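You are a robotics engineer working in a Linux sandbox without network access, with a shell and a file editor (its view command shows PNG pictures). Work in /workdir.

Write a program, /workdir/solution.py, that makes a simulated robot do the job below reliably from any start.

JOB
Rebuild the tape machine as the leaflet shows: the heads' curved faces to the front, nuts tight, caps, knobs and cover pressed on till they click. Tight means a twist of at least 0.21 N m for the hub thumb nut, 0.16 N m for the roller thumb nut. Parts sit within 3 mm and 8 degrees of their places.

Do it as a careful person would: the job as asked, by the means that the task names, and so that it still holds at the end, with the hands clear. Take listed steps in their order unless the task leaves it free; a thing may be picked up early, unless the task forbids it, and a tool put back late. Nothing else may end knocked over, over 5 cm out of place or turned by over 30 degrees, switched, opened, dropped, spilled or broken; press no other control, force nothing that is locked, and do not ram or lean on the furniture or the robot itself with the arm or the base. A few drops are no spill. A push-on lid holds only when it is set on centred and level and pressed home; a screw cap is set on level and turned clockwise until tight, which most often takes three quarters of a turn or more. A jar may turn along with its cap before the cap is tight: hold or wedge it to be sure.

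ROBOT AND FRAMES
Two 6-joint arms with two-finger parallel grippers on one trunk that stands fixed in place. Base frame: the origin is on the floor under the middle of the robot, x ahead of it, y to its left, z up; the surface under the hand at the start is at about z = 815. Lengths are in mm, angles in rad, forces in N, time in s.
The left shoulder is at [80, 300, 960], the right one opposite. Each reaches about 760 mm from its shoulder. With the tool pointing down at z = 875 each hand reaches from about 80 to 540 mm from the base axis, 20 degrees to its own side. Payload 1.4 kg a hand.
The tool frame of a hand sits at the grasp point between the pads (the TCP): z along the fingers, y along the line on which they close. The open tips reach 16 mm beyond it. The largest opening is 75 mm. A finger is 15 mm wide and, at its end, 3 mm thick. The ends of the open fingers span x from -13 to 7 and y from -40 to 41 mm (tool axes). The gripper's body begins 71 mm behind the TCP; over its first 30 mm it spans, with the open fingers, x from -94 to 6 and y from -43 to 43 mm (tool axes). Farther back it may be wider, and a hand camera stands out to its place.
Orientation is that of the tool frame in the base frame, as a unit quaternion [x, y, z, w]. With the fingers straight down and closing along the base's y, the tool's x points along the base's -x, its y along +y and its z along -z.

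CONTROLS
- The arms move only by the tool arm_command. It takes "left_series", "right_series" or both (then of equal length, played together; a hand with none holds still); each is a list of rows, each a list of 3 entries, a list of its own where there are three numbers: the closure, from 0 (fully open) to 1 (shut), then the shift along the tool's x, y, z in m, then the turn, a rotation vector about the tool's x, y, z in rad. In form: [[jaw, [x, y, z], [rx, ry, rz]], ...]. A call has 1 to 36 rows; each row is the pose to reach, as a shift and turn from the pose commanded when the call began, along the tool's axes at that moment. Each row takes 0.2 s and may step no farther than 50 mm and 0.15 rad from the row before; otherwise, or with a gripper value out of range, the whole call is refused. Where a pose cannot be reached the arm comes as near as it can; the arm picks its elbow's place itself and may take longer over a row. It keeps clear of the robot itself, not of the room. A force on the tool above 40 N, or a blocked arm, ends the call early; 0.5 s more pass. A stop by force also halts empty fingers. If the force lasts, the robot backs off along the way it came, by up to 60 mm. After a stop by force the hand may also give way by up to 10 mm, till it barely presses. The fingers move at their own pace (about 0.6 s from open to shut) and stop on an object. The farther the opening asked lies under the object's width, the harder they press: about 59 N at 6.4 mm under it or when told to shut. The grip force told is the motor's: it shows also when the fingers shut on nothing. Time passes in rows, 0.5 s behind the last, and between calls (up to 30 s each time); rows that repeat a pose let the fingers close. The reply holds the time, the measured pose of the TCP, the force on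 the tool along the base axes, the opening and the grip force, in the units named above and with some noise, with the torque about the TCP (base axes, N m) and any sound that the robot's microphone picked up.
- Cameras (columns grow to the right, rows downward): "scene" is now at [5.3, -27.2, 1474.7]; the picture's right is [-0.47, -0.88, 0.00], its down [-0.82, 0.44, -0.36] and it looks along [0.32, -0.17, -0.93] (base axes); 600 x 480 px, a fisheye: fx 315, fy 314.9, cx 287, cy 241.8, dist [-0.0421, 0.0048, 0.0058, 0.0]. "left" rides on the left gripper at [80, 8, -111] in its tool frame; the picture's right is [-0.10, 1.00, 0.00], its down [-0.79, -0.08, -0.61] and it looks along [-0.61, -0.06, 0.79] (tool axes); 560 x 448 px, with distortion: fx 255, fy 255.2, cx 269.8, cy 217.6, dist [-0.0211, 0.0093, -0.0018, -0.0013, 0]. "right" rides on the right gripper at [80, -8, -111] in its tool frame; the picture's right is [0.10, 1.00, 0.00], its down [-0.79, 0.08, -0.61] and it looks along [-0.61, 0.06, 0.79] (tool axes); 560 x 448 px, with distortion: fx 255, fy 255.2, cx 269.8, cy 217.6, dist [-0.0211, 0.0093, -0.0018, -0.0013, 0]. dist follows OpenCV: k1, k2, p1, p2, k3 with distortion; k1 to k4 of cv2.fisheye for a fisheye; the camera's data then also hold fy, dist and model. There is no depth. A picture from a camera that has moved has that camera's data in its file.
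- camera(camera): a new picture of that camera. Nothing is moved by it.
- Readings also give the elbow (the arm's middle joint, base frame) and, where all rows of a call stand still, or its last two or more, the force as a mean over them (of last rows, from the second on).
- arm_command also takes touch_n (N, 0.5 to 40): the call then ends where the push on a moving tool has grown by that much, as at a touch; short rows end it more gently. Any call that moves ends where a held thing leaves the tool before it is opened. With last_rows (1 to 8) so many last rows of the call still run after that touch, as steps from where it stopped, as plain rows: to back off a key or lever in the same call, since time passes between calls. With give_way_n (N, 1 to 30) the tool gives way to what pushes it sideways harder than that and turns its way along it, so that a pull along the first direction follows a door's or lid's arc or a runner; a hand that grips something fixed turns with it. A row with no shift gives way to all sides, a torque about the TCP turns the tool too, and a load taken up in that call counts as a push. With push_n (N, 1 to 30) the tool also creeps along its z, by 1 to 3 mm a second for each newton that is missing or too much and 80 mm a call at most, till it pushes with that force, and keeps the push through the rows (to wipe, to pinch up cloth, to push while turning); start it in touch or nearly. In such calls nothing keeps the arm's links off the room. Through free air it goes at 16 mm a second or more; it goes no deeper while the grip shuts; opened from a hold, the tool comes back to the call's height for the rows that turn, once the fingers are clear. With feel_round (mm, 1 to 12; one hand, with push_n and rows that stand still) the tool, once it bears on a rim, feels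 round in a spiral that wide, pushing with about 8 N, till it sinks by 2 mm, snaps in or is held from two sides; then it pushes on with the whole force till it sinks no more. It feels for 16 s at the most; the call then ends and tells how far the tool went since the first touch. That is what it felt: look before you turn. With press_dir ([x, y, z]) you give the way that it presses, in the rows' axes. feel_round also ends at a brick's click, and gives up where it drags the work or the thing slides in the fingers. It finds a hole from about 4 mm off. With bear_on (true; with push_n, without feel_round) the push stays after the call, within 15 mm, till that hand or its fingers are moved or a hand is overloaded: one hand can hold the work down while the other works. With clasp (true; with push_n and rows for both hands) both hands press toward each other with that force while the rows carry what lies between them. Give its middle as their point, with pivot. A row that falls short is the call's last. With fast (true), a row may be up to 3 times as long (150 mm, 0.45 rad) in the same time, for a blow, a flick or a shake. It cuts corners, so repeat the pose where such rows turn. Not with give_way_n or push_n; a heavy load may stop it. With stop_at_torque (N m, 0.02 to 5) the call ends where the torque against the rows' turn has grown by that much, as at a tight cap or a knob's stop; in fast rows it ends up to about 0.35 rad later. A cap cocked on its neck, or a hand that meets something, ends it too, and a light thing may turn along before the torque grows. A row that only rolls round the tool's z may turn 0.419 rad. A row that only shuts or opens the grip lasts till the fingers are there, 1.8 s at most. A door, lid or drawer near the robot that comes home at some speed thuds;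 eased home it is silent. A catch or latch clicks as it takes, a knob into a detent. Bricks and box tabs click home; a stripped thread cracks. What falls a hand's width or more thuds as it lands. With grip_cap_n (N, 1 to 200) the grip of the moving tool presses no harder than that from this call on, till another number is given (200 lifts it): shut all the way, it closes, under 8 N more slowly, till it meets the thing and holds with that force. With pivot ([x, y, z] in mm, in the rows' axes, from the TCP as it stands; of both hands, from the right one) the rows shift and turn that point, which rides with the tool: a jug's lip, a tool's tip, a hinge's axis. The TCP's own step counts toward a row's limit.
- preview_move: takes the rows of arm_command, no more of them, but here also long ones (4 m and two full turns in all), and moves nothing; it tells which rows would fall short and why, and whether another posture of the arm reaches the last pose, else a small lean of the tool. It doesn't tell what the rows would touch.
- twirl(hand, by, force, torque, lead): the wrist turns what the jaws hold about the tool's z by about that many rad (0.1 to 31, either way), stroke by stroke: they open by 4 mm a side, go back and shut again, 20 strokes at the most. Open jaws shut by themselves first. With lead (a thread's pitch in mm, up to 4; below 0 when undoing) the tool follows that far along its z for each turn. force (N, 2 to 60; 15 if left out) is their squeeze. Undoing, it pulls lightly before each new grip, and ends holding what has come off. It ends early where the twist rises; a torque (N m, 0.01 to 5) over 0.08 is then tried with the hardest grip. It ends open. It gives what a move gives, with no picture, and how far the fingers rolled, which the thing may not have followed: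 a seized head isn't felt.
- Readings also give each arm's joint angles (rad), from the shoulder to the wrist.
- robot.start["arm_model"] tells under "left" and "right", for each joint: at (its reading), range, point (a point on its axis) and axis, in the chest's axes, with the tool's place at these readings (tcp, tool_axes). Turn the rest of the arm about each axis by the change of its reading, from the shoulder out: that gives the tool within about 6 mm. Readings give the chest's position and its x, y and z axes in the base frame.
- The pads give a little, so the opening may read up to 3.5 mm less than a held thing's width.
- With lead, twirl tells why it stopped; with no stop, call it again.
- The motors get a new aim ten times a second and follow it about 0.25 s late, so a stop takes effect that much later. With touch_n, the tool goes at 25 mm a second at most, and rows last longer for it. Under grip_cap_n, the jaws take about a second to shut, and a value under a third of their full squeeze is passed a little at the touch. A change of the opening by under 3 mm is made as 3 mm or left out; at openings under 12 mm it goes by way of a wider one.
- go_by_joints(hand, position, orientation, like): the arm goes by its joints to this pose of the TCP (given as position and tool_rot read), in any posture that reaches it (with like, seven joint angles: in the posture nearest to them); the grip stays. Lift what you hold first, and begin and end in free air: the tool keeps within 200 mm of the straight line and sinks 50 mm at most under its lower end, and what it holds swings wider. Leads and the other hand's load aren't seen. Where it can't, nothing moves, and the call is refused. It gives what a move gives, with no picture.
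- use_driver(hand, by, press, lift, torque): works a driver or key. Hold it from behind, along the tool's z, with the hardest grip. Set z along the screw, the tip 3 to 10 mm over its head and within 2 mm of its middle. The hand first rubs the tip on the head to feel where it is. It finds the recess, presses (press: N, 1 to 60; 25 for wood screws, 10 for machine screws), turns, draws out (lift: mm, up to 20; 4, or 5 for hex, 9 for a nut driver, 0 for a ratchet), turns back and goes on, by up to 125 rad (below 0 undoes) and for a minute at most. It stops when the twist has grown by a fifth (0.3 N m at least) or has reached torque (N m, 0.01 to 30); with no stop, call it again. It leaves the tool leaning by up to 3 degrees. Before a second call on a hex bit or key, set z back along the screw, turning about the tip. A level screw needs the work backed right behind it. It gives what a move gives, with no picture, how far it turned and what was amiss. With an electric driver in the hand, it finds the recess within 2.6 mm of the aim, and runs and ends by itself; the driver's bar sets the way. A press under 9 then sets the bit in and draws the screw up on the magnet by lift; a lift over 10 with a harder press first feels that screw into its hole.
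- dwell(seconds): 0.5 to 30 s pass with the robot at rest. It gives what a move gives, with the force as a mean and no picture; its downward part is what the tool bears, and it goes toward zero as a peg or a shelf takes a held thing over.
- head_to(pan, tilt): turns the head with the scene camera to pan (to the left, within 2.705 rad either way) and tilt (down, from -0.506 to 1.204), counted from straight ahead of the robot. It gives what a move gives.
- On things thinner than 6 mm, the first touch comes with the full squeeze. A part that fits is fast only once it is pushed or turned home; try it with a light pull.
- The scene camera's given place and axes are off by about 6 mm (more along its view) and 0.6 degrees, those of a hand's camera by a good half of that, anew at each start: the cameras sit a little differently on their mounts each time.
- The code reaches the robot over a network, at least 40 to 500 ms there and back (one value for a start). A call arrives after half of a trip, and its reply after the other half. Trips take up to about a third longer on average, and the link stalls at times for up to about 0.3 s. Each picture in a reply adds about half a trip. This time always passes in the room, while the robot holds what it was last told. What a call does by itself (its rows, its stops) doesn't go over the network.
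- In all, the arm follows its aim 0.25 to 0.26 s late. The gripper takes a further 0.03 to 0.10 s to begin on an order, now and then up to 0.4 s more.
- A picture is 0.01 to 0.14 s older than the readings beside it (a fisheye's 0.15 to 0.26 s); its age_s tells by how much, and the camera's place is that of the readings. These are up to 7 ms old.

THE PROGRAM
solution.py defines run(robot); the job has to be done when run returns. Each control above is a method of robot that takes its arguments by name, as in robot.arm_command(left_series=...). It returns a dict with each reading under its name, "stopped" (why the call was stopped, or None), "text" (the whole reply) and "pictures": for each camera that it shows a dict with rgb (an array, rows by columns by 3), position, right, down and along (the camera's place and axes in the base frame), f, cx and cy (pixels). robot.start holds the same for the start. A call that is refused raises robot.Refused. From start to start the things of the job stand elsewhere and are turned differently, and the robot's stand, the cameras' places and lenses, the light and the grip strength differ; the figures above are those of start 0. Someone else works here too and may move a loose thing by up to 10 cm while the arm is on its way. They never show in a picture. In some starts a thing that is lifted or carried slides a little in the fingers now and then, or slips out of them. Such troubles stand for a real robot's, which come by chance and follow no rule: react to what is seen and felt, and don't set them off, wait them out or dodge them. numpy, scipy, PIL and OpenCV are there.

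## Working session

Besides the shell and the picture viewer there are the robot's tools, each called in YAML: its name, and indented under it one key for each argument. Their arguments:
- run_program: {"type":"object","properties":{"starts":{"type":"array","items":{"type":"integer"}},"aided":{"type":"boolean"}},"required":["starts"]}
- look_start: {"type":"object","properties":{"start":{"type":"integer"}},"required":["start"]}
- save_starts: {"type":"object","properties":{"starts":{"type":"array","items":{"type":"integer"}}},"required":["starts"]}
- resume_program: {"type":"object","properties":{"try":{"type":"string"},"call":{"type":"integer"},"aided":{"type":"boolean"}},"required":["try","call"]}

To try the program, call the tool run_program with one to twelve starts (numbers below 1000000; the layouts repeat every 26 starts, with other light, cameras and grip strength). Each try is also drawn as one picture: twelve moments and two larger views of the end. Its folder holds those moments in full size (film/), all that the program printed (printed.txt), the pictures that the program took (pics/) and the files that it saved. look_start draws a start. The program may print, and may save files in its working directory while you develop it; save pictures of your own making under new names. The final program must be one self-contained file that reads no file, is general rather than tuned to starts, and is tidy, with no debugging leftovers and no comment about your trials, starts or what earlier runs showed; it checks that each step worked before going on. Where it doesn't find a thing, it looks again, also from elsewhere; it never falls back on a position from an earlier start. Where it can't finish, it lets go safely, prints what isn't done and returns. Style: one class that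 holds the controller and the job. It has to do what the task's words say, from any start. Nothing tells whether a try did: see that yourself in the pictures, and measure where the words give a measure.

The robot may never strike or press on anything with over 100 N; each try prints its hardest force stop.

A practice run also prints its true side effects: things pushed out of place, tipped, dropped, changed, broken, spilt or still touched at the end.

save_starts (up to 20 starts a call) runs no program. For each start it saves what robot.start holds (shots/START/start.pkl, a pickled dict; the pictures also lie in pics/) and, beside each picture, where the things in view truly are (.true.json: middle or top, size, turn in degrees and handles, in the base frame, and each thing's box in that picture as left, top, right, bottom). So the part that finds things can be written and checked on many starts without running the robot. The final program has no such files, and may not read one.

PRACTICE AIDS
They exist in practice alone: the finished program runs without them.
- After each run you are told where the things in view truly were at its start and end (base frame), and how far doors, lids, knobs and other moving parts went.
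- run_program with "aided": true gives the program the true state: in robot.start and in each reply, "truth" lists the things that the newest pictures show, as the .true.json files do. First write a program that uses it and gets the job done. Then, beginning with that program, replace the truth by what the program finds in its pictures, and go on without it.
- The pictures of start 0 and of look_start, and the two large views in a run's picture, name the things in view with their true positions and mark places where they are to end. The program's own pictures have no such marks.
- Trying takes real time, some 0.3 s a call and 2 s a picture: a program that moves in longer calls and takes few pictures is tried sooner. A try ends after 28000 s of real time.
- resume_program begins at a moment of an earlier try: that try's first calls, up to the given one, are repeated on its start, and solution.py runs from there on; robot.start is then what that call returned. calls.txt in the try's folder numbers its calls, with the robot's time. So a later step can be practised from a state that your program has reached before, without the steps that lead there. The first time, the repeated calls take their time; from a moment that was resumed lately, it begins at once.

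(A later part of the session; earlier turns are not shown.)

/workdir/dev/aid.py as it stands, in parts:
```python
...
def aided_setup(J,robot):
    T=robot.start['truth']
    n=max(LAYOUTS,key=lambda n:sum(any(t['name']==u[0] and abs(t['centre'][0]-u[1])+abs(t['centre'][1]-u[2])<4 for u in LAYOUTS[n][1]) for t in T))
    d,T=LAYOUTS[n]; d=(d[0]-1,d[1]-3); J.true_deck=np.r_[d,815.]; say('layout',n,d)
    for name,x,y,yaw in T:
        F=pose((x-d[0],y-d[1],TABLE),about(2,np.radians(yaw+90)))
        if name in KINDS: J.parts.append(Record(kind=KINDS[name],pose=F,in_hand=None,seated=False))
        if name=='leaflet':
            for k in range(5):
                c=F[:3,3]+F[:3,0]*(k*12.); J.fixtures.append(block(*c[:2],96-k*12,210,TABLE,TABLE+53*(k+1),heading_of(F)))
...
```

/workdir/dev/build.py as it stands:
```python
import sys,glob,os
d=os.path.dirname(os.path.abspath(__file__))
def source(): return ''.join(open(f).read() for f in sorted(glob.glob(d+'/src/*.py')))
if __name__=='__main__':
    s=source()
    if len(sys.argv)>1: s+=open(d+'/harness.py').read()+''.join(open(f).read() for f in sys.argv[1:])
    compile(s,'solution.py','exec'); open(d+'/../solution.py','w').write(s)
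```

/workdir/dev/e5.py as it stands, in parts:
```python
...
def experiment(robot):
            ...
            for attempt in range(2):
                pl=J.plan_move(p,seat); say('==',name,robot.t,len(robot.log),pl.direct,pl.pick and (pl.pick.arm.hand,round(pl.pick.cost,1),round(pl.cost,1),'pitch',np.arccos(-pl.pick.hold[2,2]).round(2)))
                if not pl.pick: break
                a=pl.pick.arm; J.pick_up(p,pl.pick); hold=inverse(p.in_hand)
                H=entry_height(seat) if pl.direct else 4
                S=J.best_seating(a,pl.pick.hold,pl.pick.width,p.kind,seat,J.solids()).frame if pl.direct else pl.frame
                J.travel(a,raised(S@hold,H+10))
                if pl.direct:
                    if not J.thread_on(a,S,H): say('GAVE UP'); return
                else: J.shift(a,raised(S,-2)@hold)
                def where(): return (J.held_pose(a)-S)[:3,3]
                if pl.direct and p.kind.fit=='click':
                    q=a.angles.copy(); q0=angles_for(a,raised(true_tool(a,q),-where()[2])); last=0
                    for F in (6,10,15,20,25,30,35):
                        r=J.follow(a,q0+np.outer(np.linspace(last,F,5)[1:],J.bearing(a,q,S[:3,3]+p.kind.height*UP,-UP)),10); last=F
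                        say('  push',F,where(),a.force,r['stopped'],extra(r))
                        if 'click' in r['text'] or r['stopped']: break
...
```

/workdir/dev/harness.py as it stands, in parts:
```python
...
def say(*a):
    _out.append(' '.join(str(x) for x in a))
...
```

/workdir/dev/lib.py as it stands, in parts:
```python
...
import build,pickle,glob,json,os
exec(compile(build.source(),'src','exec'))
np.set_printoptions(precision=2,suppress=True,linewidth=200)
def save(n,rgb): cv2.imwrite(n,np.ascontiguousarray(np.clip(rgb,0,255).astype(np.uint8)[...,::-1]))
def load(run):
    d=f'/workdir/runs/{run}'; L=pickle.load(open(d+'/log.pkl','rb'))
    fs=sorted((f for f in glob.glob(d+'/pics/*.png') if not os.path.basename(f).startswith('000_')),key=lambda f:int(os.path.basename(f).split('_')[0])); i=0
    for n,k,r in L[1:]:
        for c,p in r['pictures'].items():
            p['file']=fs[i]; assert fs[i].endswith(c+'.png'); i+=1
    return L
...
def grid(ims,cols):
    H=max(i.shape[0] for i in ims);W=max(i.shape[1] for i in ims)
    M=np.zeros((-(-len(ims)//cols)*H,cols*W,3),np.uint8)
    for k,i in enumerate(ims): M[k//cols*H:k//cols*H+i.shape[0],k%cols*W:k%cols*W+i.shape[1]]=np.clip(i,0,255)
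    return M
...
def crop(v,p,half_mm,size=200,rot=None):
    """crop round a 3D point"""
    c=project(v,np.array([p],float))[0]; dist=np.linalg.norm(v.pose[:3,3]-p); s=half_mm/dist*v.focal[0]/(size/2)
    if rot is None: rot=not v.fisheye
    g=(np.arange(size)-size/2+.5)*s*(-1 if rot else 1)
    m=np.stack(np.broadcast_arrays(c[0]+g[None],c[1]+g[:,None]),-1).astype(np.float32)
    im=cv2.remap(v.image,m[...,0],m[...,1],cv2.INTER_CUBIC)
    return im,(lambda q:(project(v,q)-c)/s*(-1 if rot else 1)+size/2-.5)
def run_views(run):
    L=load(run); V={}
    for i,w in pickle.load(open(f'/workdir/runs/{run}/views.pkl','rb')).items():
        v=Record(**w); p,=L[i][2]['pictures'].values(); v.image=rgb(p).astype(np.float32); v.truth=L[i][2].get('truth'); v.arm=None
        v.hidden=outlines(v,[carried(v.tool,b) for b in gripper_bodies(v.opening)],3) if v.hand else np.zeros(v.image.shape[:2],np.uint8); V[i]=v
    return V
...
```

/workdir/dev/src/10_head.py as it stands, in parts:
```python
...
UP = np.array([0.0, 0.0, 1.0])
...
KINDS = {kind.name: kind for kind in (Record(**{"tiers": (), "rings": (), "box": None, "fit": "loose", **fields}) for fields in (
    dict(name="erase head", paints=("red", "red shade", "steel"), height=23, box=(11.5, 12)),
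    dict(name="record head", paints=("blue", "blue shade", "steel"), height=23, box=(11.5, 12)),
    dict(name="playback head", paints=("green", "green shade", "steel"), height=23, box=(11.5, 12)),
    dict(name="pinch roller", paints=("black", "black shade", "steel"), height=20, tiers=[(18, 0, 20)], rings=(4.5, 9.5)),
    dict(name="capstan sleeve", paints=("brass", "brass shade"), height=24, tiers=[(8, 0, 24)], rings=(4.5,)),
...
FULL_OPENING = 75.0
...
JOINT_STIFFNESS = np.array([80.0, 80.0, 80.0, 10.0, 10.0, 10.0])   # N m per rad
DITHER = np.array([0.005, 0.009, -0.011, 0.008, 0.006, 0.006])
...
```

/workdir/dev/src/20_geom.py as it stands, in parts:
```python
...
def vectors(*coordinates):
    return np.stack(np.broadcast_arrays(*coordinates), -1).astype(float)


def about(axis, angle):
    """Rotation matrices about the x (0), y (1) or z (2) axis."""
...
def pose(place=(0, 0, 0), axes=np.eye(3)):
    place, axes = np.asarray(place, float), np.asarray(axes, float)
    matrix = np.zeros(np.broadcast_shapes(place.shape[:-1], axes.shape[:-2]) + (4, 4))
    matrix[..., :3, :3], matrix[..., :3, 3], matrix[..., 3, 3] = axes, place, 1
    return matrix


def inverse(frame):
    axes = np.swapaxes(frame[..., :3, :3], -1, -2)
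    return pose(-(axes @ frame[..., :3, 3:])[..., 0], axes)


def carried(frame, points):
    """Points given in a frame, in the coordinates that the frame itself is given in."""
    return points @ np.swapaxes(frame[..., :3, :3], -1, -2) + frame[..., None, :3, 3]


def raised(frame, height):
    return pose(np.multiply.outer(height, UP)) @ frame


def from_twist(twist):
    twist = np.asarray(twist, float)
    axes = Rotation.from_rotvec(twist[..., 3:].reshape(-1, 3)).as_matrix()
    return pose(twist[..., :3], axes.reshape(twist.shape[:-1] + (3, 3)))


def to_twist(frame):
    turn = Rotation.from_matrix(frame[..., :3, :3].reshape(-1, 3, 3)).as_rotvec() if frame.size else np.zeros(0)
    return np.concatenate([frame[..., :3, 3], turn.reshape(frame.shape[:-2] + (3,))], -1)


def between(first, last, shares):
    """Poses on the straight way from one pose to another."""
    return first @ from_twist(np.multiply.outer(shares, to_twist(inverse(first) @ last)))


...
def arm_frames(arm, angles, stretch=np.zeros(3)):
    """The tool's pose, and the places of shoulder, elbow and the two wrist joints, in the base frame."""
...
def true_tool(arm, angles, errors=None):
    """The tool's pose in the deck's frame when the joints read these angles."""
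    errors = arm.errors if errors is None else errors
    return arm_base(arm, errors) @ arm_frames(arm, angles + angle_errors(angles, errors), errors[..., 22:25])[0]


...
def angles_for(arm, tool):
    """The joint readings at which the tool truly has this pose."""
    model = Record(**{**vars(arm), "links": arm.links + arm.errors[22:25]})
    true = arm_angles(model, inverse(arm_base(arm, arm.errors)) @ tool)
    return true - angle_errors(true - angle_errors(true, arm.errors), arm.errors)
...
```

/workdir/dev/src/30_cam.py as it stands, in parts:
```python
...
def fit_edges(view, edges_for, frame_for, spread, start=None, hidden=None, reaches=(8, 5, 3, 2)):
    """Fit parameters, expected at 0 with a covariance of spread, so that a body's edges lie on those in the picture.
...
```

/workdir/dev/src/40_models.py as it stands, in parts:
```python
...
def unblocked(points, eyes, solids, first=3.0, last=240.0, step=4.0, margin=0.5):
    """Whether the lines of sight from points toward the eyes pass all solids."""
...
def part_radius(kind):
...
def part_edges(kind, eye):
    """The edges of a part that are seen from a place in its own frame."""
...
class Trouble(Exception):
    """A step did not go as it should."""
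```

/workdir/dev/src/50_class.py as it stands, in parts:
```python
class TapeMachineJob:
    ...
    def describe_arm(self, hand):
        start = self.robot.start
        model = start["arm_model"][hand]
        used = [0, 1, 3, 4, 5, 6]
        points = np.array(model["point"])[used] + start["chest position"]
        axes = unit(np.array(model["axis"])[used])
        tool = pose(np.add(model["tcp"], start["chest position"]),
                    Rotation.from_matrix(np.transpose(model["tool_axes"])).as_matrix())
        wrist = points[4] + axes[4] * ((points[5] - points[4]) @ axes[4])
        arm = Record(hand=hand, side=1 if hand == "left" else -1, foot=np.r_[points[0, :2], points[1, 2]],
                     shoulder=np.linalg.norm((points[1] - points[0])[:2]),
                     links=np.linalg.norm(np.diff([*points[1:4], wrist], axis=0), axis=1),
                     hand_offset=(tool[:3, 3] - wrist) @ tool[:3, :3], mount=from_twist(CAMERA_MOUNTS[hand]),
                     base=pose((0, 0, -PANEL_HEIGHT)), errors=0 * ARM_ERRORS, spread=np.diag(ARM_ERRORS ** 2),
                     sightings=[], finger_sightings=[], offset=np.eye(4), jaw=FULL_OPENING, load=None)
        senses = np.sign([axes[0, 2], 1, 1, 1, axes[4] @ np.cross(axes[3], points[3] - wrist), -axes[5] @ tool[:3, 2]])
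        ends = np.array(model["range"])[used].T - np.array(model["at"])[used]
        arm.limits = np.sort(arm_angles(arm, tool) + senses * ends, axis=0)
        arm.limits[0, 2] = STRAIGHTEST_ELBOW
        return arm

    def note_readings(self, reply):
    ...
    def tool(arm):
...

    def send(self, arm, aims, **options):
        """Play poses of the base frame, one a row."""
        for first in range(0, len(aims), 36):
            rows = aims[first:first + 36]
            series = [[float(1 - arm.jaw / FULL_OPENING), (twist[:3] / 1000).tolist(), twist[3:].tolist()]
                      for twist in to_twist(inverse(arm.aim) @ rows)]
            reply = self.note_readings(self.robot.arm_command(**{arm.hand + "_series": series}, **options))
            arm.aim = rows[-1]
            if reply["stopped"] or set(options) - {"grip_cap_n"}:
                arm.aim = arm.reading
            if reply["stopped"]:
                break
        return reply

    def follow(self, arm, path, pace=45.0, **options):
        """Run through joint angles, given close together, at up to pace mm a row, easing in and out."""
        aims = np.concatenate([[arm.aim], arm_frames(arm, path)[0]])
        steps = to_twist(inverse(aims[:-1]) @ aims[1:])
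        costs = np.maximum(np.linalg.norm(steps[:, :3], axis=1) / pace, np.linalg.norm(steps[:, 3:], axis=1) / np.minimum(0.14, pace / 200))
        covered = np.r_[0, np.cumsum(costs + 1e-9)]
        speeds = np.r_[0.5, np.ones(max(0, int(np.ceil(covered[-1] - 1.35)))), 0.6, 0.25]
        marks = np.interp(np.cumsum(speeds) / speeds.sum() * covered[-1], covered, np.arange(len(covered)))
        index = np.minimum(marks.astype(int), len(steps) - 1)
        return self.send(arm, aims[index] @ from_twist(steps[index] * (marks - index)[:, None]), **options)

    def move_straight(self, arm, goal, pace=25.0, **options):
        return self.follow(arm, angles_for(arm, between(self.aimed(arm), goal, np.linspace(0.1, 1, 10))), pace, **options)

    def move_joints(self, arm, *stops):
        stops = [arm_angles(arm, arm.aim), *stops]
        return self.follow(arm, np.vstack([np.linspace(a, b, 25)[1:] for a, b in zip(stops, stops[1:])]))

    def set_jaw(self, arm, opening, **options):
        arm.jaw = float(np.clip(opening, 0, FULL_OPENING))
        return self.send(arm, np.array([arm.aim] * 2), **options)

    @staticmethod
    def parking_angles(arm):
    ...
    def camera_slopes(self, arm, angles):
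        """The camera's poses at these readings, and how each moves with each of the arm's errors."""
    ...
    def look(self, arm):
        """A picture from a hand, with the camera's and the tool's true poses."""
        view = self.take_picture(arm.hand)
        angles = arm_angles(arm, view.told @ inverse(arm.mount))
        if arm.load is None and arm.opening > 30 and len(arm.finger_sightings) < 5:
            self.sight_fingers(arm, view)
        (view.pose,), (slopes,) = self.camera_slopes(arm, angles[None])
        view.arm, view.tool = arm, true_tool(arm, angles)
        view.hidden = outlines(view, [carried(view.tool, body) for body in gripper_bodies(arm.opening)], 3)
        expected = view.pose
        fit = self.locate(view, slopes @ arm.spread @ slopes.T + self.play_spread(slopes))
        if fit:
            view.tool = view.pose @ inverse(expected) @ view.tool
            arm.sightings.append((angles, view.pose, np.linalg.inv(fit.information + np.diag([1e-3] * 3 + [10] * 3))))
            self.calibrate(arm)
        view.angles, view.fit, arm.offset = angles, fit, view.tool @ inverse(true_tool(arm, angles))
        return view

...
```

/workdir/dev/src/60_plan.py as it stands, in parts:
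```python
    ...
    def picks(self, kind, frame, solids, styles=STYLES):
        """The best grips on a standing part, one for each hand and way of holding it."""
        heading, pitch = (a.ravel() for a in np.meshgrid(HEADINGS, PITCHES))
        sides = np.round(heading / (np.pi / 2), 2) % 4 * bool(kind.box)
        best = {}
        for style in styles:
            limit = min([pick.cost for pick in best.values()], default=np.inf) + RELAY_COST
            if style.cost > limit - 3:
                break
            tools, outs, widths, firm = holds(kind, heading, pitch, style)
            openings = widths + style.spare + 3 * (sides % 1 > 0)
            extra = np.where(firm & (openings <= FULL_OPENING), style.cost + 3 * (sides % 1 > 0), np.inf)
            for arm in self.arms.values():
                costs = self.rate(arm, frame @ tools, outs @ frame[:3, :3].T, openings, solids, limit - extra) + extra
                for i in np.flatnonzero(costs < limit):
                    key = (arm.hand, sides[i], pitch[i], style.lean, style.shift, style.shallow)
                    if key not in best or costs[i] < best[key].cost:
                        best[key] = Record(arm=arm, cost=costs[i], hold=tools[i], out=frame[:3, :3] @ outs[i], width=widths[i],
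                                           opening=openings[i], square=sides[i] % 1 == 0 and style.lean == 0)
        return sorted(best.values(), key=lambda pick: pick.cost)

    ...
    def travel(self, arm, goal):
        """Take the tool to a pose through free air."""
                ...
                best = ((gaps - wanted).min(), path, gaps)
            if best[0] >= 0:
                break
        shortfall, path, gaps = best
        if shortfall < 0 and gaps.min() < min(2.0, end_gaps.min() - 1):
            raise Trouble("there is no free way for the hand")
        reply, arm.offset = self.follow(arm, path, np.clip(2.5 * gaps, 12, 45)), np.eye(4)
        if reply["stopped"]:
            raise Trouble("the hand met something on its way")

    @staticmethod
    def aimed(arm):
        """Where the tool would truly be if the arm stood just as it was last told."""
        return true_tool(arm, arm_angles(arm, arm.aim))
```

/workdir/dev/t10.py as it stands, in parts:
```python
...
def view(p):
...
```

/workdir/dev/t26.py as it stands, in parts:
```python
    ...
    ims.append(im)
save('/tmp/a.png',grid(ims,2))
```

```bash
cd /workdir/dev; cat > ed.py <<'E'
"""tiny edit helpers: from ed import *"""
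def sub(f,a,b,n=1):
    s=open(f).read(); assert s.count(a)>=1,('missing',f,a[:60]); assert n==0 or s.count(a)==n,('count',s.count(a),a[:60]); open(f,'w').write(s.replace(a,b))
def span(f,a,z,b):
    s=open(f).read(); i=s.index(a); j=s.index(z,i+1) if z else len(s); open(f,'w').write(s[:i]+b+s[j:])
E
python3 - <<'E'
from ed import *
span('src/50_class.py','    def send(','    def move_joints','''    def send(self, arm, aims, **options):
        """Play poses of the base frame, one a row."""
        for first in range(0, len(aims), 36):
            rows = aims[first:first + 36]
            series = [[float(1 - arm.jaw / FULL_OPENING), (twist[:3] / 1000).tolist(), twist[3:].tolist()]
                      for twist in to_twist(inverse(arm.aim) @ rows)]
            reply = self.note_readings(self.robot.arm_command(**{arm.hand + "_series": series}, **options))
            arm.aim = arm.reading if reply["stopped"] else rows[-1]
            arm.fell_short |= "out of reach" in reply["text"]
            if reply["stopped"]:
                break
        return reply

    def follow(self, arm, path, pace=45.0, ending=(), **options):
        """Run through joint angles, given close together, at up to pace mm a row, easing in and out.

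        The ending holds joint angles for rows that follow as they are.
        """
        aims = np.concatenate([[arm.aim], arm_frames(arm, path)[0]])
        steps = to_twist(inverse(aims[:-1]) @ aims[1:])
        costs = np.maximum(np.linalg.norm(steps[:, :3], axis=1) / pace,
                           np.linalg.norm(steps[:, 3:], axis=1) / np.minimum(0.14, pace / 200))
        covered = np.r_[0, np.cumsum(costs + 1e-9)]
        speeds = np.r_[0.5, np.ones(max(0, int(np.ceil(covered[-1] - 1.35)))), 0.6, 0.25]
        marks = np.interp(np.cumsum(speeds) / speeds.sum() * covered[-1], covered, np.arange(len(covered)))
        index = np.minimum(marks.astype(int), len(steps) - 1)
        rows = aims[index] @ from_twist(steps[index] * (marks - index)[:, None])
        return self.send(arm, np.concatenate([rows, arm_frames(arm, np.reshape(ending, (-1, 6)))[0]]), **options)

    def move_straight(self, arm, goal, pace=25.0, shake=False, **options):
        """With shake, a dying shake at the end frees the joints from their friction."""
        path = angles_for(arm, between(self.aimed(arm), goal, np.linspace(0.1, 1, 10)))
        ending = path[-1] + np.outer([1.5, 1.5, -1.1, -1.1, 0.8, 0.8, -0.5, -0.5, 0.25, 0], DITHER) if shake else ()
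        return self.follow(arm, path, pace, ending, **options)

''')
sub('src/50_class.py',"jaw=FULL_OPENING, load=None)","jaw=FULL_OPENING, load=None,\n                     fell_short=False)")
sub('src/50_class.py',"""        (view.pose,), (slopes,) = self.camera_slopes(arm, angles[None])
        view.arm, view.tool = arm, true_tool(arm, angles)
""","""        (camera,), (slopes,) = self.camera_slopes(arm, angles[None])
        view.arm, view.pose, view.tool = arm, arm.offset @ camera, arm.offset @ true_tool(arm, angles)
""")
sub('src/60_plan.py',"""            raise Trouble("the hand met something on its way")
""","""            raise Trouble("the hand met something on its way")
        if arm.fell_short or np.linalg.norm((arm.aim - arm.reading)[:3, 3]) > 9:
            arm.aim, arm.fell_short = arm.reading, False
            self.move_straight(arm, goal, 12)
""")
sub('src/60_plan.py',"openings, solids, limit - extra) + extra","openings, solids, min(limit, 1e3) - extra) + extra")
sub('build.py',"    if len(sys.argv)>1: s+=","    if len(sys.argv)==1: s=''.join(l for l in s.splitlines(True) if '#DBG' not in l)\n    if len(sys.argv)>1: s+=")
sub('lib.py',"exec(compile(build","def say(*a): pass\nexec(compile(build")
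sub('aid.py',"in_hand=None,seated=False)","in_hand=None,seated=False,moves=0)")
E
cat > src/70_act.py <<'E'

    # ------------------------------------------------------------------------------------------------ moving one part

    def shift(self, arm, goal, pace=12.0, **options):
        """Move by as much as the tool truly is from a goal."""
        return self.move_straight(arm, goal @ inverse(self.tool(arm)) @ self.aimed(arm), pace, **options)

    def settle(self, arm, goal, tolerance=0.8):
        """Bring the tool to a pose in free air, exactly above all in x and y."""
        aim = inverse(arm.offset) @ goal
        for _ in range(4):
            if self.move_straight(arm, aim, 12, shake=True)["stopped"]:
                raise Trouble("the hand met something")
            miss = (goal - self.tool(arm))[:3, 3]
            say('    settle',miss) #DBG
            if np.hypot(*miss[:2]) < tolerance and abs(miss[2]) < 2.5 or arm.fell_short:
                return
            aim = between(self.tool(arm), goal, 0.8) @ inverse(self.tool(arm)) @ aim

    def circle_down(self, arm, start, depths, radii):
        """Rows that lie by depths under a pose and go round it at radii, so that a part finds its way onto a post."""
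        turns = np.arange(len(depths)) * np.pi / 3
        offsets = vectors(radii * np.cos(turns), radii * np.sin(turns), -np.asarray(depths))
        offsets = np.vstack([offsets, offsets[-1] * (0, 0, 1)])
        return self.send(arm, arm_frames(arm, angles_for(arm, pose(offsets) @ start))[0])

    @staticmethod
    def bearing(arm, angles, point, force, torque=(0, 0, 0)):
        """How far beyond these angles the joints must be told to go for the tool to bear on a point."""
        tools = true_tool(arm, angles + np.vstack([np.zeros(6), 1e-5 * np.eye(6)]))
        moves = to_twist(pose(-point) @ tools[1:] @ inverse(tools[0]) @ pose(point)) / 1e-5
        return (moves[:, :3] @ force / 1000 + moves[:, 3:] @ torque) / JOINT_STIFFNESS

    def measure(self, view, part, spread=4.0):
        """Fit a standing part's place to a picture."""
        kind, frame, solids = part.kind, part.pose, self.solids(without=part)
        edges = part_edges(kind, (inverse(frame) @ view.pose)[:3, 3])
        edges = edges[unblocked(carried(frame, edges[:, :3]), view.pose[:3, 3], solids, first=6)]

        def frame_for(values):
            return frame @ pose(values[..., :3], about(2, values[..., 3]))

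        spreads = np.diag([spread, spread, 0.5 if view.located else 2.0, 0.15 if kind.box else 1e-3]) ** 2
        fit = fit_edges(view, lambda eye: edges, frame_for, spreads, reaches=(10, 7, 5, 3, 2, 2))
        fit.pose = frame_for(fit.values)
        say('  measure',view.call,view.located,fit.values,fit.hits,fit.seen) #DBG
        if fit.share > 0.5:
            level = pose(-fit.values[2] * UP)
            part.pose = level @ fit.pose
            view.arm.offset = level @ view.arm.offset
        return fit

    def measure_held(self, view, part):
        """Fit a held part's pose in the hand to a picture."""
        kind, middle = part.kind, pose(part.kind.height / 2 * UP)
        frame = view.tool @ part.in_hand @ middle

        def frame_for(values):
            return frame @ from_twist(values) @ inverse(middle)

        spreads = np.diag([2.5, 2.5, 2.0, 0.05, 0.05, 0.05 if kind.box else 1e-3]) ** 2
        fit = fit_edges(view, lambda eye: part_edges(kind, eye), frame_for, spreads, hidden=0 * view.hidden,
                        reaches=(10, 7, 5, 3, 2, 2))
        fit.pose = frame_for(fit.values)
        say('  held',view.call,view.fit and (view.fit.hits,view.fit.seen),fit.values,fit.hits,fit.seen) #DBG
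        if fit.share > 0.5:
            part.in_hand = inverse(view.tool) @ fit.pose
        return fit

    def pick_up(self, part, pick):
        arm = pick.arm
        self.use(arm)
        arm.jaw = pick.opening
        self.travel(arm, pose(pick.out) @ part.pose @ pick.hold)
        self.measure(self.look(arm), part)
        goal = part.pose @ pick.hold
        self.settle(arm, pose(pick.out) @ goal, 1.2)
        self.shift(arm, goal)
        self.measure(self.look(arm), part, 2.0)
        goal = part.pose @ pick.hold
        say('  down',(goal - self.tool(arm))[:3, 3]) #DBG
        if np.linalg.norm((goal - self.tool(arm))[:3, 3]) > 1.5:
            self.shift(arm, goal)
        self.set_jaw(arm, 0)
        say('  grip',arm.opening,pick.width,(goal - self.tool(arm))[:3, 3]) #DBG
        part.in_hand, arm.load = inverse(self.tool(arm)) @ part.pose, part
        self.move_straight(arm, pose(pick.out) @ self.aimed(arm))

    def held_pose(self, arm):
        return self.tool(arm) @ arm.load.in_hand

    def thread_on(self, arm, seat, entry):
        """Lower the held part over its post, as far as it goes freely."""
        part = arm.load
        for _ in range(5):
            self.measure_held(self.look(arm), part)
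            self.settle(arm, raised(seat, entry + 4) @ inverse(part.in_hand))
            start, gap = self.aimed(arm), self.held_pose(arm)[2, 3] - seat[2, 3] - entry
            self.circle_down(arm, start, np.linspace(1, gap + 8, 9), 1.5)
            say('  first',(self.held_pose(arm)-seat)[:3,3],entry,arm.force) #DBG
            if self.held_pose(arm)[2, 3] - seat[2, 3] > entry - 3.5:
                self.circle_down(arm, start, np.full(18, gap + 8), np.linspace(2, 7, 18))
                say('  spiral',(self.held_pose(arm)-seat)[:3,3],arm.force) #DBG
            if self.held_pose(arm)[2, 3] - seat[2, 3] <= entry - 3.5:
                reply = self.circle_down(arm, start, np.linspace(gap + 8, gap + entry + 8, 6 + int(entry / 4)), 1.5)
                say('  home',(self.held_pose(arm)-seat)[:3,3],arm.force,'click' in reply['text']) #DBG
                return True
            self.move_straight(arm, start, 12)
        return False

    def use(self, arm):
        for other in self.arms.values():
            if other is not arm:
                self.park(other)

    def park(self, arm):
        goal = self.parking_angles(arm)
        if np.abs(arm.angles - goal).max() > 0.1:
            self.travel(arm, true_tool(arm, goal))
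E
python3 - <<'E'
from ed import *
sub('e5.py',"if not J.thread_on(a,S,H): say('GAVE UP'); return","if not J.thread_on(a,S,H): say('GAVE UP'); J.circle_down(a,J.aimed(a),np.linspace(1,14,9),1.5)")
E
python3 build.py aid.py e5.py && echo ok
```

```text
ok
```

run_program:
  starts: [12,13]
  aided: true

```text
start 12: the program ran to its end; ended at 425 s after 161 calls; force stops 0; side effects: none; picture: runs/018_start12/film.png
truly, at the start (base frame, mm): reel table middle [493.0, 375.0, 747.0], turned 57.0 degrees; hub adaptor middle [649.0, 175.0, 753.0], turned -111.0 degrees; guide roller middle [629.0, -32.0, 750.0], turned -158.0 degrees; reel table middle [621.0, -342.0, 747.0], turned 124.0 degrees; hub adaptor middle [280.0, -529.0, 753.0], turned -133.0 degrees; guide roller middle [638.0, -131.0, 750.0], turned 64.0 degrees; erase head middle [355.0, 247.0, 751.0], turned -8.0 degrees; record head middle [294.0, 196.0, 751.0], turned -146.0 degrees; playback head middle [391.0, 181.0, 751.0], turned -129.0 degrees; capstan sleeve middle [497.0, 175.0, 752.0], turned -121.0 degrees; pinch roller middle [263.0, -261.0, 750.0], turned 117.0 degrees; hub thumb nut middle [566.0, 143.0, 748.0], turned -102.0 degrees; roller cap middle [355.0, 334.0, 747.0], turned -33.0 degrees; level knob middle [488.0, 256.0, 750.0], turned -88.0 degrees; hub thumb nut middle [529.0, -336.0, 748.0], turned -5.0 degrees; roller cap middle [385.0, -479.0, 747.0], turned -136.0 degrees
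truly, at the end (base frame, mm): reel table middle [493.0, 375.0, 747.0], turned 57.0 degrees; hub adaptor middle [649.0, 175.0, 753.0], turned -111.0 degrees; reel table middle [621.0, -342.0, 747.0], turned 124.0 degrees; hub adaptor middle [280.0, -529.0, 753.0], turned -133.0 degrees; guide roller middle [638.0, -131.0, 750.0], turned 64.0 degrees; erase head middle [430.0, -49.0, 826.0], turned -96.0 degrees; record head middle [382.0, -78.0, 831.0], turned -92.0 degrees; playback head middle [383.0, -112.0, 831.0], turned -92.0 degrees; pinch roller middle [263.0, -261.0, 750.0], turned 117.0 degrees; roller cap middle [355.0, 334.0, 747.0], turned -33.0 degrees; hub thumb nut middle [529.0, -336.0, 748.0], turned -5.0 degrees; roller cap middle [385.0, -479.0, 747.0], turned -136.0 degrees; level knob middle [428.0, -360.0, 750.0], turned -75.0 degrees; head cover middle [290.0, -360.0, 757.0], turned -81.0 degrees; roller thumb nut middle [387.0, -425.0, 748.0], turned -81.0 degrees; leaflet middle [798.0, -98.0, 873.0], turned -90.0 degrees
ick_up(p,pl.pick); hold=inverse(p.in_hand)
                   ~~~~~~~~~^^^^^^^^^^^
  File "solution.py", line 1084, in pick_up
    self.travel(arm, pose(pick.out) @ part.pose @ pick.hold)
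    ~~~~~~~~~~~^^^^^^^^^^^^^^^^^^^^^^^^^^^^^^^^^^^^^^^^^^^^^
  File "solution.py", line 999, in travel
    raise Trouble("there is no free way for the hand")
<run_path>.Trouble: there is no free way for the hand

start 13: the program ran to its end; ended at 1121 s after 506 calls; force stops 1, the hardest at 40 N; side effects: tm hub is still touched; picture: runs/018_start13/film.png
truly, at the start (base frame, mm): reel table middle [724.0, 388.0, 747.0], turned 163.0 degrees; hub adaptor middle [271.0, 533.0, 753.0], turned -53.0 degrees; guide roller middle [249.0, 211.0, 750.0], turned 110.0 degrees; reel table middle [628.0, -258.0, 747.0], turned -72.0 degrees; hub adaptor middle [495.0, -254.0, 753.0], turned 9.0 degrees; guide roller middle [574.0, -186.0, 750.0], turned 71.0 degrees; erase head middle [249.0, 331.0, 751.0], turned -104.0 degrees; record head middle [356.0, 445.0, 751.0], turned -127.0 degrees; playback head middle [326.0, 362.0, 751.0], turned -143.0 degrees; capstan sleeve middle [270.0, 422.0, 752.0], turned 77.0 degrees; pinch roller middle [282.0, 50.0, 750.0], turned -105.0 degrees; hub thumb nut middle [433.0, 404.0, 748.0], turned -109.0 degrees; roller cap middle [480.0, 531.0, 747.0], turned -82.0 degrees; level knob middle [429.0, 497.0, 750.0], turned -100.0 degrees; hub thumb nut middle [480.0, -181.0, 748.0], turned -77.0 degrees; roller cap middle [364.0, -220.0, 747.0], turned -31.0 degrees
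truly, at the end (base frame, mm): reel table middle [724.0, 388.0, 747.0], turned 163.0 degrees; hub adaptor middle [271.0, 533.0, 753.0], turned -53.0 degrees; guide roller middle [241.0, 219.0, 750.0], turned 113.0 degrees; reel table middle [480.0, 7.0, 822.0], turned -38.0 degrees; hub adaptor middle [89.0, -539.0, 993.0], turned -92.0 degrees; guide roller middle [380.0, -33.0, 825.0], turned 105.0 degrees; pinch roller middle [359.0, 28.0, 825.0], turned -179.0 degrees; hub thumb nut middle [433.0, 404.0, 748.0], turned -109.0 degrees; roller cap middle [480.0, 531.0, 747.0], turned -82.0 degrees; level knob middle [238.0, 129.0, 750.0], turned 146.0 degrees; hub thumb nut middle [502.0, -168.0, 748.0], turned -84.0 degrees; roller cap middle [380.0, -33.0, 844.0], turned 5.0 degrees; level knob middle [328.0, -268.0, 750.0], turned -78.0 degrees; head cover middle [385.0, 122.0, 833.0], turned -90.0 degrees; roller thumb nut middle [311.0, 22.0, 823.0], turned -42.0 degrees
```

```bash
cd /workdir/dev; cat > o.sh <<'E'
#!/bin/bash
# o.sh RUN [grep -v pattern]
grep -v "${2:-settle}" /workdir/runs/$1/out.txt | tr -s ' ' | sed 's/np.float64//g; s/array//g; s/\[ /[/g; s/ \]/]/g' | cut -c1-${3:-230}
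E
chmod +x o.sh; ./o.sh 018_start12 | tail -n +8
```

```text
== erase head 45.6 20 True ('left', (0.0), (0.1), 'pitch', (0.1))
 measure 21 True [0.66 1.02 -0.17 -0.] 81 86
 measure 25 False [0.61 0.04 -0.59 0.01] 83 86
 down [-1.89 1.28 -2.98]
 grip 22.0 22.999999997 [1.03 -0.04 1.15]
 held 30 (254, 267) [-0.51 0.44 -6.52 -0.03 -0. -0.02] 81 86
 first [1.43 -2.57 7.4] 8.0 [-8.1 9.5 -0.6]
 spiral [3.62 -5.16 8.02] [2.7 -3.3 1.7]
 held 37 (259, 267) [-0.06 -0.48 -0.53 -0.01 0.01 -0.01] 79 86
 first [1.41 -0.96 7.1] 8.0 [-0.8 0.9 2.9]
 spiral [2.67 -2.03 7.41] [6.1 -6.1 3.7]
 held 44 (254, 264) [0.04 -0.04 0.05 -0. 0. -0.] 80 86
 first [-0.51 0.54 7.07] 8.0 [0. 1.1 1.9]
 spiral [2.12 -2.72 7.22] [2.9 -3.8 4.3]
 held 51 (258, 267) [0.02 -0.24 -0.12 -0.01 -0. 0.] 79 86
 first [0.56 -0.43 6.94] 8.0 [-5.9 7.1 0.6]
 spiral [1.95 -3.43 7.45] [4.7 -6.8 3.7]
 held 59 (255, 265) [0.07 0.09 0.09 -0. -0.01 -0.] 78 86
 first [-0.24 -1.04 7.28] 8.0 [-5.3 5.4 0.]
 spiral [3.82 -5.29 7.59] [4.8 -5.7 2.6]
GAVE UP
 held 66 (249, 261) [0.03 0.12 0.29 -0. -0. 0.] 82 86
 seated [0.45 0.01 7.31] (([2. , 1. , 9.5]), -89.0, 1)
 measure 69 True [3.95 1.65 -0.14 -0.05] 45 86
 after (([46. , -5. , -4.5]), -96.0, 180)
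== record head 177.7 70 True ('right', (0.6), (0.8), 'pitch', (0.3))
 measure 72 False [-3.82 0.4 -1.31 -0.02] 36 86
 measure 75 False [-4.87 -0.35 0.46 -0.01] 38 82
 down [-0.16 -0.76 -3.14]
 grip 22.2 22.999999997 [0.32 -1.12 -0.93]
 held 80 (276, 308) [-3.46 -5.02 3.68 0.07 0.17 0.02] 48 90
 first [0.92 1.38 5.48] 8.0 [0.9 0.4 4.8]
 spiral [2.91 2.47 5.8] [-4.1 -4.6 -0.3]
 held 88 (265, 292) [1.41 0.7 1.77 0.15 -0.15 -0.02] 76 110
 first [1.32 0.79 8.3] 8.0 [0.5 1.9 3.6]
 spiral [3.7 3.19 7.73] [-1.6 -2.7 2.1]
 held 96 (236, 264) [1.58 1.07 -0.12 0.06 -0.13 0.02] 56 110
 first [2.03 1.41 8.66] 8.0 [5.6 3.8 3.2]
 spiral [3.6 4. 7.17] [-2.1 -2.7 1.4]
 held 101 (225, 255) [-1.43 6.82 -0.63 0.05 0.1 0.] 85 110
 first [1.22 1.68 9.5] 8.0 [-0.2 0.2 3.3]
 spiral [4.07 5.24 8.13] [-1.1 -1.1 2.7]
 held 106 (244, 263) [0.12 0.51 -0.56 -0. 0.01 -0.] 63 86
 first [1.7 1.56 9.76] 8.0 [3.6 3.1 2.6]
 spiral [3.1 4.26 8.24] [-2.3 -3.2 2.3]
GAVE UP
 held 112 (240, 261) [0.02 0.61 -0.58 -0.03 -0. 0.] 65 86
 seated [-0.84 1.8 9.12] (([0. , 1. , 11.5]), -90.0, 18)
 measure 115 True [-2.6 0.24 0.08 -0.01] 65 86
 after (([-2. , 0. , 0.5]), -92.0, 0)
== playback head 302.4 116 True ('left', (2.1), (2.5), 'pitch', (0.3))
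 measure 118 True [-1.12 -0.17 -0.45 0.01] 83 86
 measure 121 True [0.33 -0.36 -0.21 0.] 73 86
 down [-0.66 1.65 -1.97]
 grip 22.0 22.999999997 [0.31 -0.16 1.48]
 held 126 (234, 266) [-0.75 -1.61 -1.9 -0.02 -0.01 -0.02] 75 86
 first [-0.51 -1.03 7.12] 8.0 [-6.8 7.8 -0.2]
 spiral [2.86 -4.49 7.44] [4.7 -5.9 3.8]
 held 131 (237, 270) [-0.07 0.79 0.55 -0. 0. 0.] 68 86
 first [1.35 -0.09 7.07] 8.0 [-9.7 11.2 -0.2]
 spiral [3.58 -4.3 7.79] [2.8 -4. 3.3]
 held 139 (237, 276) [0.03 -0.42 -0.3 -0.01 -0. 0.] 80 86
 first [1.37 -1.72 7.02] 8.0 [-2.8 3.5 0.7]
 spiral [4.23 -6.03 7.98] [6.2 -7.7 2.2]
 held 146 (231, 269) [-0.02 -0.52 -0.38 -0.01 0.01 -0.01] 81 86
 first [-0.53 -1.39 6.76] 8.0 [-2.6 3.6 0.8]
 spiral [3.41 -4.91 7.49] [7.6 -9.8 3.5]
 held 151 (238, 274) [-0. 0.17 0.14 -0. -0. 0.] 82 86
 first [1.48 -1.02 7.15] 8.0 [-3. 3.6 0.9]
 spiral [3.45 -5.34 7.36] [2.9 -4.8 2.9]
GAVE UP
 held 158 (230, 267) [0.01 0.63 0.59 0. -0. 0.01] 74 86
 seated [0.88 -1.01 7.69] (([2. , 0. , 9.5]), -89.0, 0)
 measure 161 True [-2.66 0.14 0.23 -0.02] 69 73
 after (([-1. , 0. , 0.5]), -92.0, 0)
== pinch roller 424.7 162 True ('left', (1.9), (2.6), 'pitch', (0.9))
Traceback (most recent call last):
 File "solution.py", line 1164, in run
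 experiment(lg)
 ~~~~~~~~~~^^^^
 File "solution.py", line 1205, in experiment
 a=pl.pick.arm; J.pick_up(p,pl.pick); hold=inverse(p.in_hand)
 ~~~~~~~~~^^^^^^^^^^^
 File "solution.py", line 1084, in pick_up
 self.travel(arm, pose(pick.out) @ part.pose @ pick.hold)
 ~~~~~~~~~~~^^^^^^^^^^^^^^^^^^^^^^^^^^^^^^^^^^^^^^^^^^^^^
 File "solution.py", line 999, in travel
 raise Trouble("there is no free way for the hand")
<run_path>.Trouble: there is no free way for the hand
```

```bash
cd /workdir/dev; ./o.sh 018_start13 'settle\|spiral\|down\|measure' 150 | awk '/== pinch/{f=1} f' | awk '/^ first/{c++; if(c>2) next} /^ held/{if(c>1) next} /^==/{c=0} {print}' | head -130
```

```text
== pinch roller 298.1 138 True ('right', (5.3), (5.4), 'pitch', (0.0))
 grip 33.8 36.0 [0.13 -0.33 1.65]
 held 150 (282, 296) [-2.45 -1.02 -7.99 -0. -0.06 0.] 46 134
 first [1.7 0.33 34.86] 35.0 [6.4 7.8 4.6]
 home [0.81 -1.35 25.84] [-1.7 -0.5 10.2] False
 held 155 (247, 273) [-4.99 -2.49 -10.63 0.02 -0.12 -0.] 52 135
 seated [-1.39 0.97 17.42] (([2., -3., 26.]), -179.0, 22)
 after (([2., -3., 26.]), -179.0, 22)
== capstan sleeve 352.4 159 True ('left', (0.0), (0.0), 'pitch', (0.1))
 grip 14.9 16.0 [-1.08 0.24 -0.85]
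 held 168 (257, 287) [-0.35 0.66 0.6 -0.02 0.02 -0.] 66 82
 first [2.19 -1.01 19.35] 27.0 [-1. 0.2 -0.4]
 home [1.97 -0.85 -3.26] [-1.5 1. 0.4] False
 held 175 (220, 245) [-1.27 -0.72 -1.64 0.06 -0.05 0.] 75 83
 seated [2.5 -1.85 -5.32] (([1., 0., 0.]), 23.0, 1)
 after (([1., 0., 0.]), 23.0, 0)
== roller thumb nut 394.5 179 True ('right', (0.2), (0.4), 'pitch', (0.1))
 grip 24.6 26.0 [3.43 1.16 -3.1]
 held 191 (162, 184) [1.49 3.45 -4.06 -0.01 0.02 -0.] 66 91
 first [-0.35 0.16 8.84] 15.0 [1.3 1.7 0.2]
 home [-0.33 -0.24 2.46] [1.1 1.8 2.2] False
 held 196 (157, 174) [-0.43 0.32 0.13 0.03 0.02 0.] 71 90
 seated [-1.28 -0.74 3.08] None
 strokes -0.8 0.8
 turn 0.79 [0.21 1.22 2.88] lag 0.008 [0.02, -0.09, 0.09] [-4.2 -3.9 -1.] None 
 turn 2.38 [-1.4 2.63 1.78] lag 0.012 [0.04, 0.0, 0.03] [-3.1 -3.8 0.7] None 
 turn 3.98 [-2.72 0.66 -1.55] lag 0.008 [0.05, -0.01, 0.0] [-4.2 -3.9 -0.1] None 
 None
 turn 5.57 [-0.73 1.91 0.83] lag 0.006 [0.05, 0.0, 0.07] [-3.7 -4.3 0.2] None 
 turn 7.18 [-1.46 1.05 0.04] lag 0.004 [0.0, 0.0, 0.01] [0.8 0.5 0.5] None 
 turn 8.77 [-0.63 1.53 1.38] lag 0.008 [-0.03, -0.03, 0.02] [0.9 2. 1.2] None 
 None
 turn 10.37 [-0.67 -0.27 0.66] lag 0.008 [-0.01, -0.01, 0.01] [1.4 3.5 0.6] None 
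 turn 11.96 [-0.64 -0.54 0.86] lag 0.006 [0.02, 0.02, 0.02] [-5.5 -5.7 -0.7] None 
 turn 13.56 [-0.65 0.82 0.83] lag 0.002 [0.06, -0.03, 0.04] [-2. -1.7 -0.7] None 
 None
 turn 15.15 [-1.24 0.69 0.76] lag 0.012 [0.01, -0.03, 0.02] [1.4 3. 1.4] None 
 turn 16.75 [0.03 0.3 1.76] lag 0.006 [-0.08, -0.02, 0.06] [1.1 3.2 0.1] None 
 turn 18.35 [-0.82 -0.24 0.54] lag 0.006 [0.03, -0.03, -0.01] [-3. -2.2 -0.1] None 
 None
 turn 19.94 [-0.03 -0.01 1.13] lag 0.005 [0.04, -0.03, 0.02] [1.1 2.1 0.4] None 
 turn 21.54 [0.15 0.08 1.04] lag 0.006 [0.01, -0.04, 0.03] [-1.4 -1.7 -0.1] None 
 more 21.569 lag 0.0 [0.01, 0.0, 0.05] 
 more 21.592 lag 0.007 [0.02, 0.04, -0.01] 
 more 21.622 lag 0.007 [0.0, 0.01, -0.01] 
 after None
== head cover 602.0 264 True ('left', (0.1), (0.4), 'pitch', (0.3))
 grip 40.2 40.999999979 [0.55 -0.68 2.21]
 held 274 (258, 290) [-0.2 -1.94 -0.23 -0.02 -0.01 0.] 81 100
 first [-1.13 0.11 20.68] 28.0 [-0.2 0.1 0.3]
 home [-0.19 -2.19 0.28] [-0.3 -1.6 4.3] False
 push 6 [-0.33 -1.56 0.02] [-1.4 0.1 4.9] None 
 push 10 [-0.67 -1.52 -0.31] [-2.7 1.3 9.5] None 
 push 15 [-1.46 -1.62 -0.93] [-1.7 0.4 13.7] None 
 push 20 [-1.17 -0.71 -1.3] [0.4 -0.8 19.8] None 
 push 25 [-3.15 -0.87 -3.01] [-5. 1.1 22.5] None heard: snap
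 push 30 [-5.85 2.21 -7.72] [-4.2 1.7 26.3] None 
 push 35 [-6.33 2.72 -8.04] [-1.6 0.6 31.5] None 
 held 286 (190, 238) [0.08 -0.27 0.2 -0. 0.01 -0.] 87 100
 seated [-0.34 -1.14 -0.95] None
 after None
== guide roller 651.2 290 True ('right', (0.9), (2.9), 'pitch', (0.3))
 grip 26.9 28.0 [-0.68 0.49 0.05]
 held 300 (214, 248) [-2.79 -0.78 -1.09 0.02 -0. -0.] 95 160
 first [-0.44 0.75 29.19] 31.5 [-0.9 0.2 1.3]
 home [1.11 1.9 -0.87] [-1.1 -0.6 3.7] False
 held 306 (177, 195) [-1.71 -2.34 -1.26 -0.07 0.01 -0.] 82 159
 seated [1.57 4.66 -0.97] (([1., 0., 0.]), 105.0, 2)
 after (([1., 0., 0.]), 105.0, 0)
== roller cap 694.6 310 True ('right', (0.2), (0.4), 'pitch', (0.1))
 grip 18.9 20.0 [0.51 1.34 1.09]
 held 322 (165, 180) [3.12 -4.01 -5.97 0.13 0.07 -0.] 48 63
 first [1.81 -0.42 5.23] 11.5 [4.3 4.7 1.6]
 home [1.5 0.59 4.17] [-0.3 0.3 4.8] False
 push 6 [0.84 0.74 3.89] [-0.7 1. 6.7] None 
 push 10 [0.63 0.64 2.72] [-5.2 -3. 9.8] None 
 push 15 [-0.13 1.76 2.3] [0.4 1.5 16.9] None 
 push 20 [-0.29 1.49 1.3] [-2.7 -0.5 18.9] None 
 push 25 [-1.98 -0.17 -1.] [-1.3 1.5 24.7] None 
 push 30 [-4.22 -0.82 -5.74] [0.4 -0.2 28.6] None 
 held 335 (179, 197) [2.05 -2.1 -1.92 -0.05 -0.05 0.] 50 63
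 seated [3.94 6.01 -2.3] (([0., -1., 5.]), 6.0, 16)
 after (([1., 0., 2.]), 5.0, 0)
== reel table 746.6 339 True ('right', (0.4), (1.4), 'pitch', (0.4))
 grip 53.4 56.0 [-2.65 -0.61 1.]
 held 352 (232, 275) [3.68 0.04 -2.56 0.05 -0.02 0.] 93 189
 first [0.87 0.48 47.93] 51.0 [0.3 0.1 -0.9]
 home [0.82 0.61 -1.18] [-4.4 -3. 0.4] False
 held 360 (145, 194) [3.43 -1.23 -2.54 -0.03 -0.02 -0.] 96 188
 seated [3.56 1.45 -3.26] (([1., 0., 0.]), -38.0, 1)
 after (([1., 0., 0.]), -38.0, 0)
== hub adaptor 800.8 364 True ('right', (0.1), (0.2), 'pitch', (0.3))
 grip 46.7 39.0 [-0.74 -0.58 -0.3]
 held 374 (241, 270) [0.65 -1.44 0.86 -0.02 0.03 -0.] 115 182
 first [2.13 1.63 31.5] 37.0 [10. 7.9 1.9]
 home [2.43 2.57 28.67] [-1.2 -1.2 10.7] False
 held 381 (238, 274) [-0.15 0.44 0.21 -0.02 0.01 -0.] 113 182
 seated [1.96 1.57 31.66] (([-2., -2., 38.]), 38.0, 3)
 after (([-12., -10., 36.]), -2.0, 82)
== hub thumb nut 842.9 385 True ('right', (0.3), (0.6), 'pitch', (0.3))
 grip 45.8 32.0 [-3.3 -0.94 -4.4]
 held 395 (245, 287) [-0.17 -0.12 1.4 -0.07 -0.1 -0.] 25 99
 first [-0.97 0.38 4.26] 11.0 [1.3 0.9 -1.3]
 home [1.46 3.37 -2.44] [3.7 1.6 1.5] False
 held 402 (232, 274) [-0.79 0.41 1.73 -0.03 -0.07 -0.] 18 99
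 seated [1.28 1.52 -0.53] (([23., -175., -115.]), -84.0, 0)
 strokes -0.8 0.8
 turn 0.8 [3.4 0.52 -3.36] lag 0.005 [0.05, -0.02, 0.07] [-3.9 -2.8 1.2] None stops so far: 1, the hardest at 40 N
 turn 2.41 [5.03 -0.52 -7.33] lag -0.003 [-0.01, -0.04, 0.1] [6.8 4.1 1.3] None stops so far: 1, the hardest at 40 N
 turn 4.02 [3.95 0.74 -9.53] lag 0.001 [0.03, 0.05, 0.03] [-2.9 -3.7 -1.] None stops so far: 1, the hardest at 40 N
 (([23., -175., -115.]), -84.0, 0)
 turn 5.63 [3.94 1.83 -8.86] lag 0.001 [0.12, -0.03, 0.04] [-2.2 -2.2 -0.8] None stops so far: 1, the hardest at 40 N
 turn 7.24 [3.69 2.58 -7.29] lag 0.001 [0.06, 0.04, 0.06] [4.9 3.6 1.1] None stops so far: 1, the hardest at 40 N
 turn 8.85 [3.74 2.48 -8.67] lag -0.001 [-0.08, 0.1, -0.02] [10.3 7.2 1.5] None stops so far: 1, the hardest at 40 N
 (([23., -175., -115.]), -84.0, 0)
 turn 10.46 [3.71 2.02 -8.7] lag 0.001 [0.02, 0.05, 0.0] [-3.3 -2.7 -1.2] None stops so far: 1, the hardest at 40 N
 turn 12.07 [3.06 2.37 -8.68] lag 0.001 [0.1, -0.02, 0.04] [-2.7 -2.2 -1.1] None stops so far: 1, the hardest at 40 N
 turn 13.68 [3.47 2.52 -9.8] lag -0.003 [-0.08, 0.0, 0.07] [-10.9 -7.7 -2.6] None stops so far: 1, the hardest at 40 N
 (([23., -175., -115.]), -84.0, 0)
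 turn 15.29 [3.51 2.1 -8.48] lag 0.005 [0.08, -0.03, 0.03] [-10.1 -7.3 -2.7] None stops so far: 1, the hardest at 40 N
 turn 16.9 [3.56 2.02 -7.88] lag 0.001 [0.03, 0.02, 0.07] [-3. -2.9 -0.9] None stops so far: 1, the hardest at 40 N
 turn 18.51 [3.9 1.85 -8.48] lag 0.005 [0.05, 0.01, 0.02] [-2.4 -2.2 -0.5] None stops so far: 1, the hardest at 40 N
 (([23., -175., -115.]), -84.0, 0)
 turn 20.13 [3.33 2.56 -7.57] lag -0.002 [0.06, 0.0, 0.03] [-1.2 -1.2 -0.5] None stops so far: 1, the hardest at 40 N
 turn 21.74 [3.43 2.2 -8.65] lag 0.001 [0.03, -0.03, -0.01] [-6.3 -6.1 -1.4] None stops so far: 1, the hardest at 40 N
 more 21.762 lag 0.002 [0.08, -0.03, 0.08] stops so far: 1, the hardest at 40 N
 more 21.79 lag 0.005 [0.01, 0.07, 0.06] stops so far: 1, the hardest at 40 N
 more 21.822 lag 0.004 [0.06, 0.02, 0.09] stops so far: 1, the hardest at 40 N
 more 21.886 lag -0.0 [-0.02, 0.01, 0.05] stops so far: 1, the hardest at 40 N
 more 21.945 lag 0.001 [-0.01, 0.02, 0.08] stops so far: 1, the hardest at 40 N
```

```bash
cd /workdir/dev; cat > t28.py <<'E'
from lib import *
import re
V=run_views('018_start13'); ims=[]; name=None; seen=0
for l in open('../runs/018_start13/out.txt'):
    if l.startswith('=='): name=' '.join(l.split()[1:3]); seen=0; first=True
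    m=re.match(r'\s+(measure|held) (\d+)',l)
    if m and name in KINDS and name not in('erase head','playback head'):
        v=V[int(m[2])]; k=KINDS[name]
        if m[1]=='measure' and seen==0:
            F=min([p for p in v.parts if p[0]==name],key=lambda p:np.linalg.norm(p[1][:3,3]-v.tool[:3,3]))[1]; seen=1
        elif m[1]=='held' and seen==1: F=v.tool@v.load[1]; seen=2
        else: continue
        im,_=crop(v,F[:3,3]+k.height/2*UP,part_radius(k)*1.25+8,230); im=np.ascontiguousarray((255*(np.clip(im,0,255)/255)**.7).astype(np.uint8)); cv2.putText(im,name+' '+m[2],(2,11),0,.38,(255,255,0),1); ims.append(im)
save('/tmp/a.png',grid(ims[:20],5))
E
python3 t28.py
```

```text
(no output)
```

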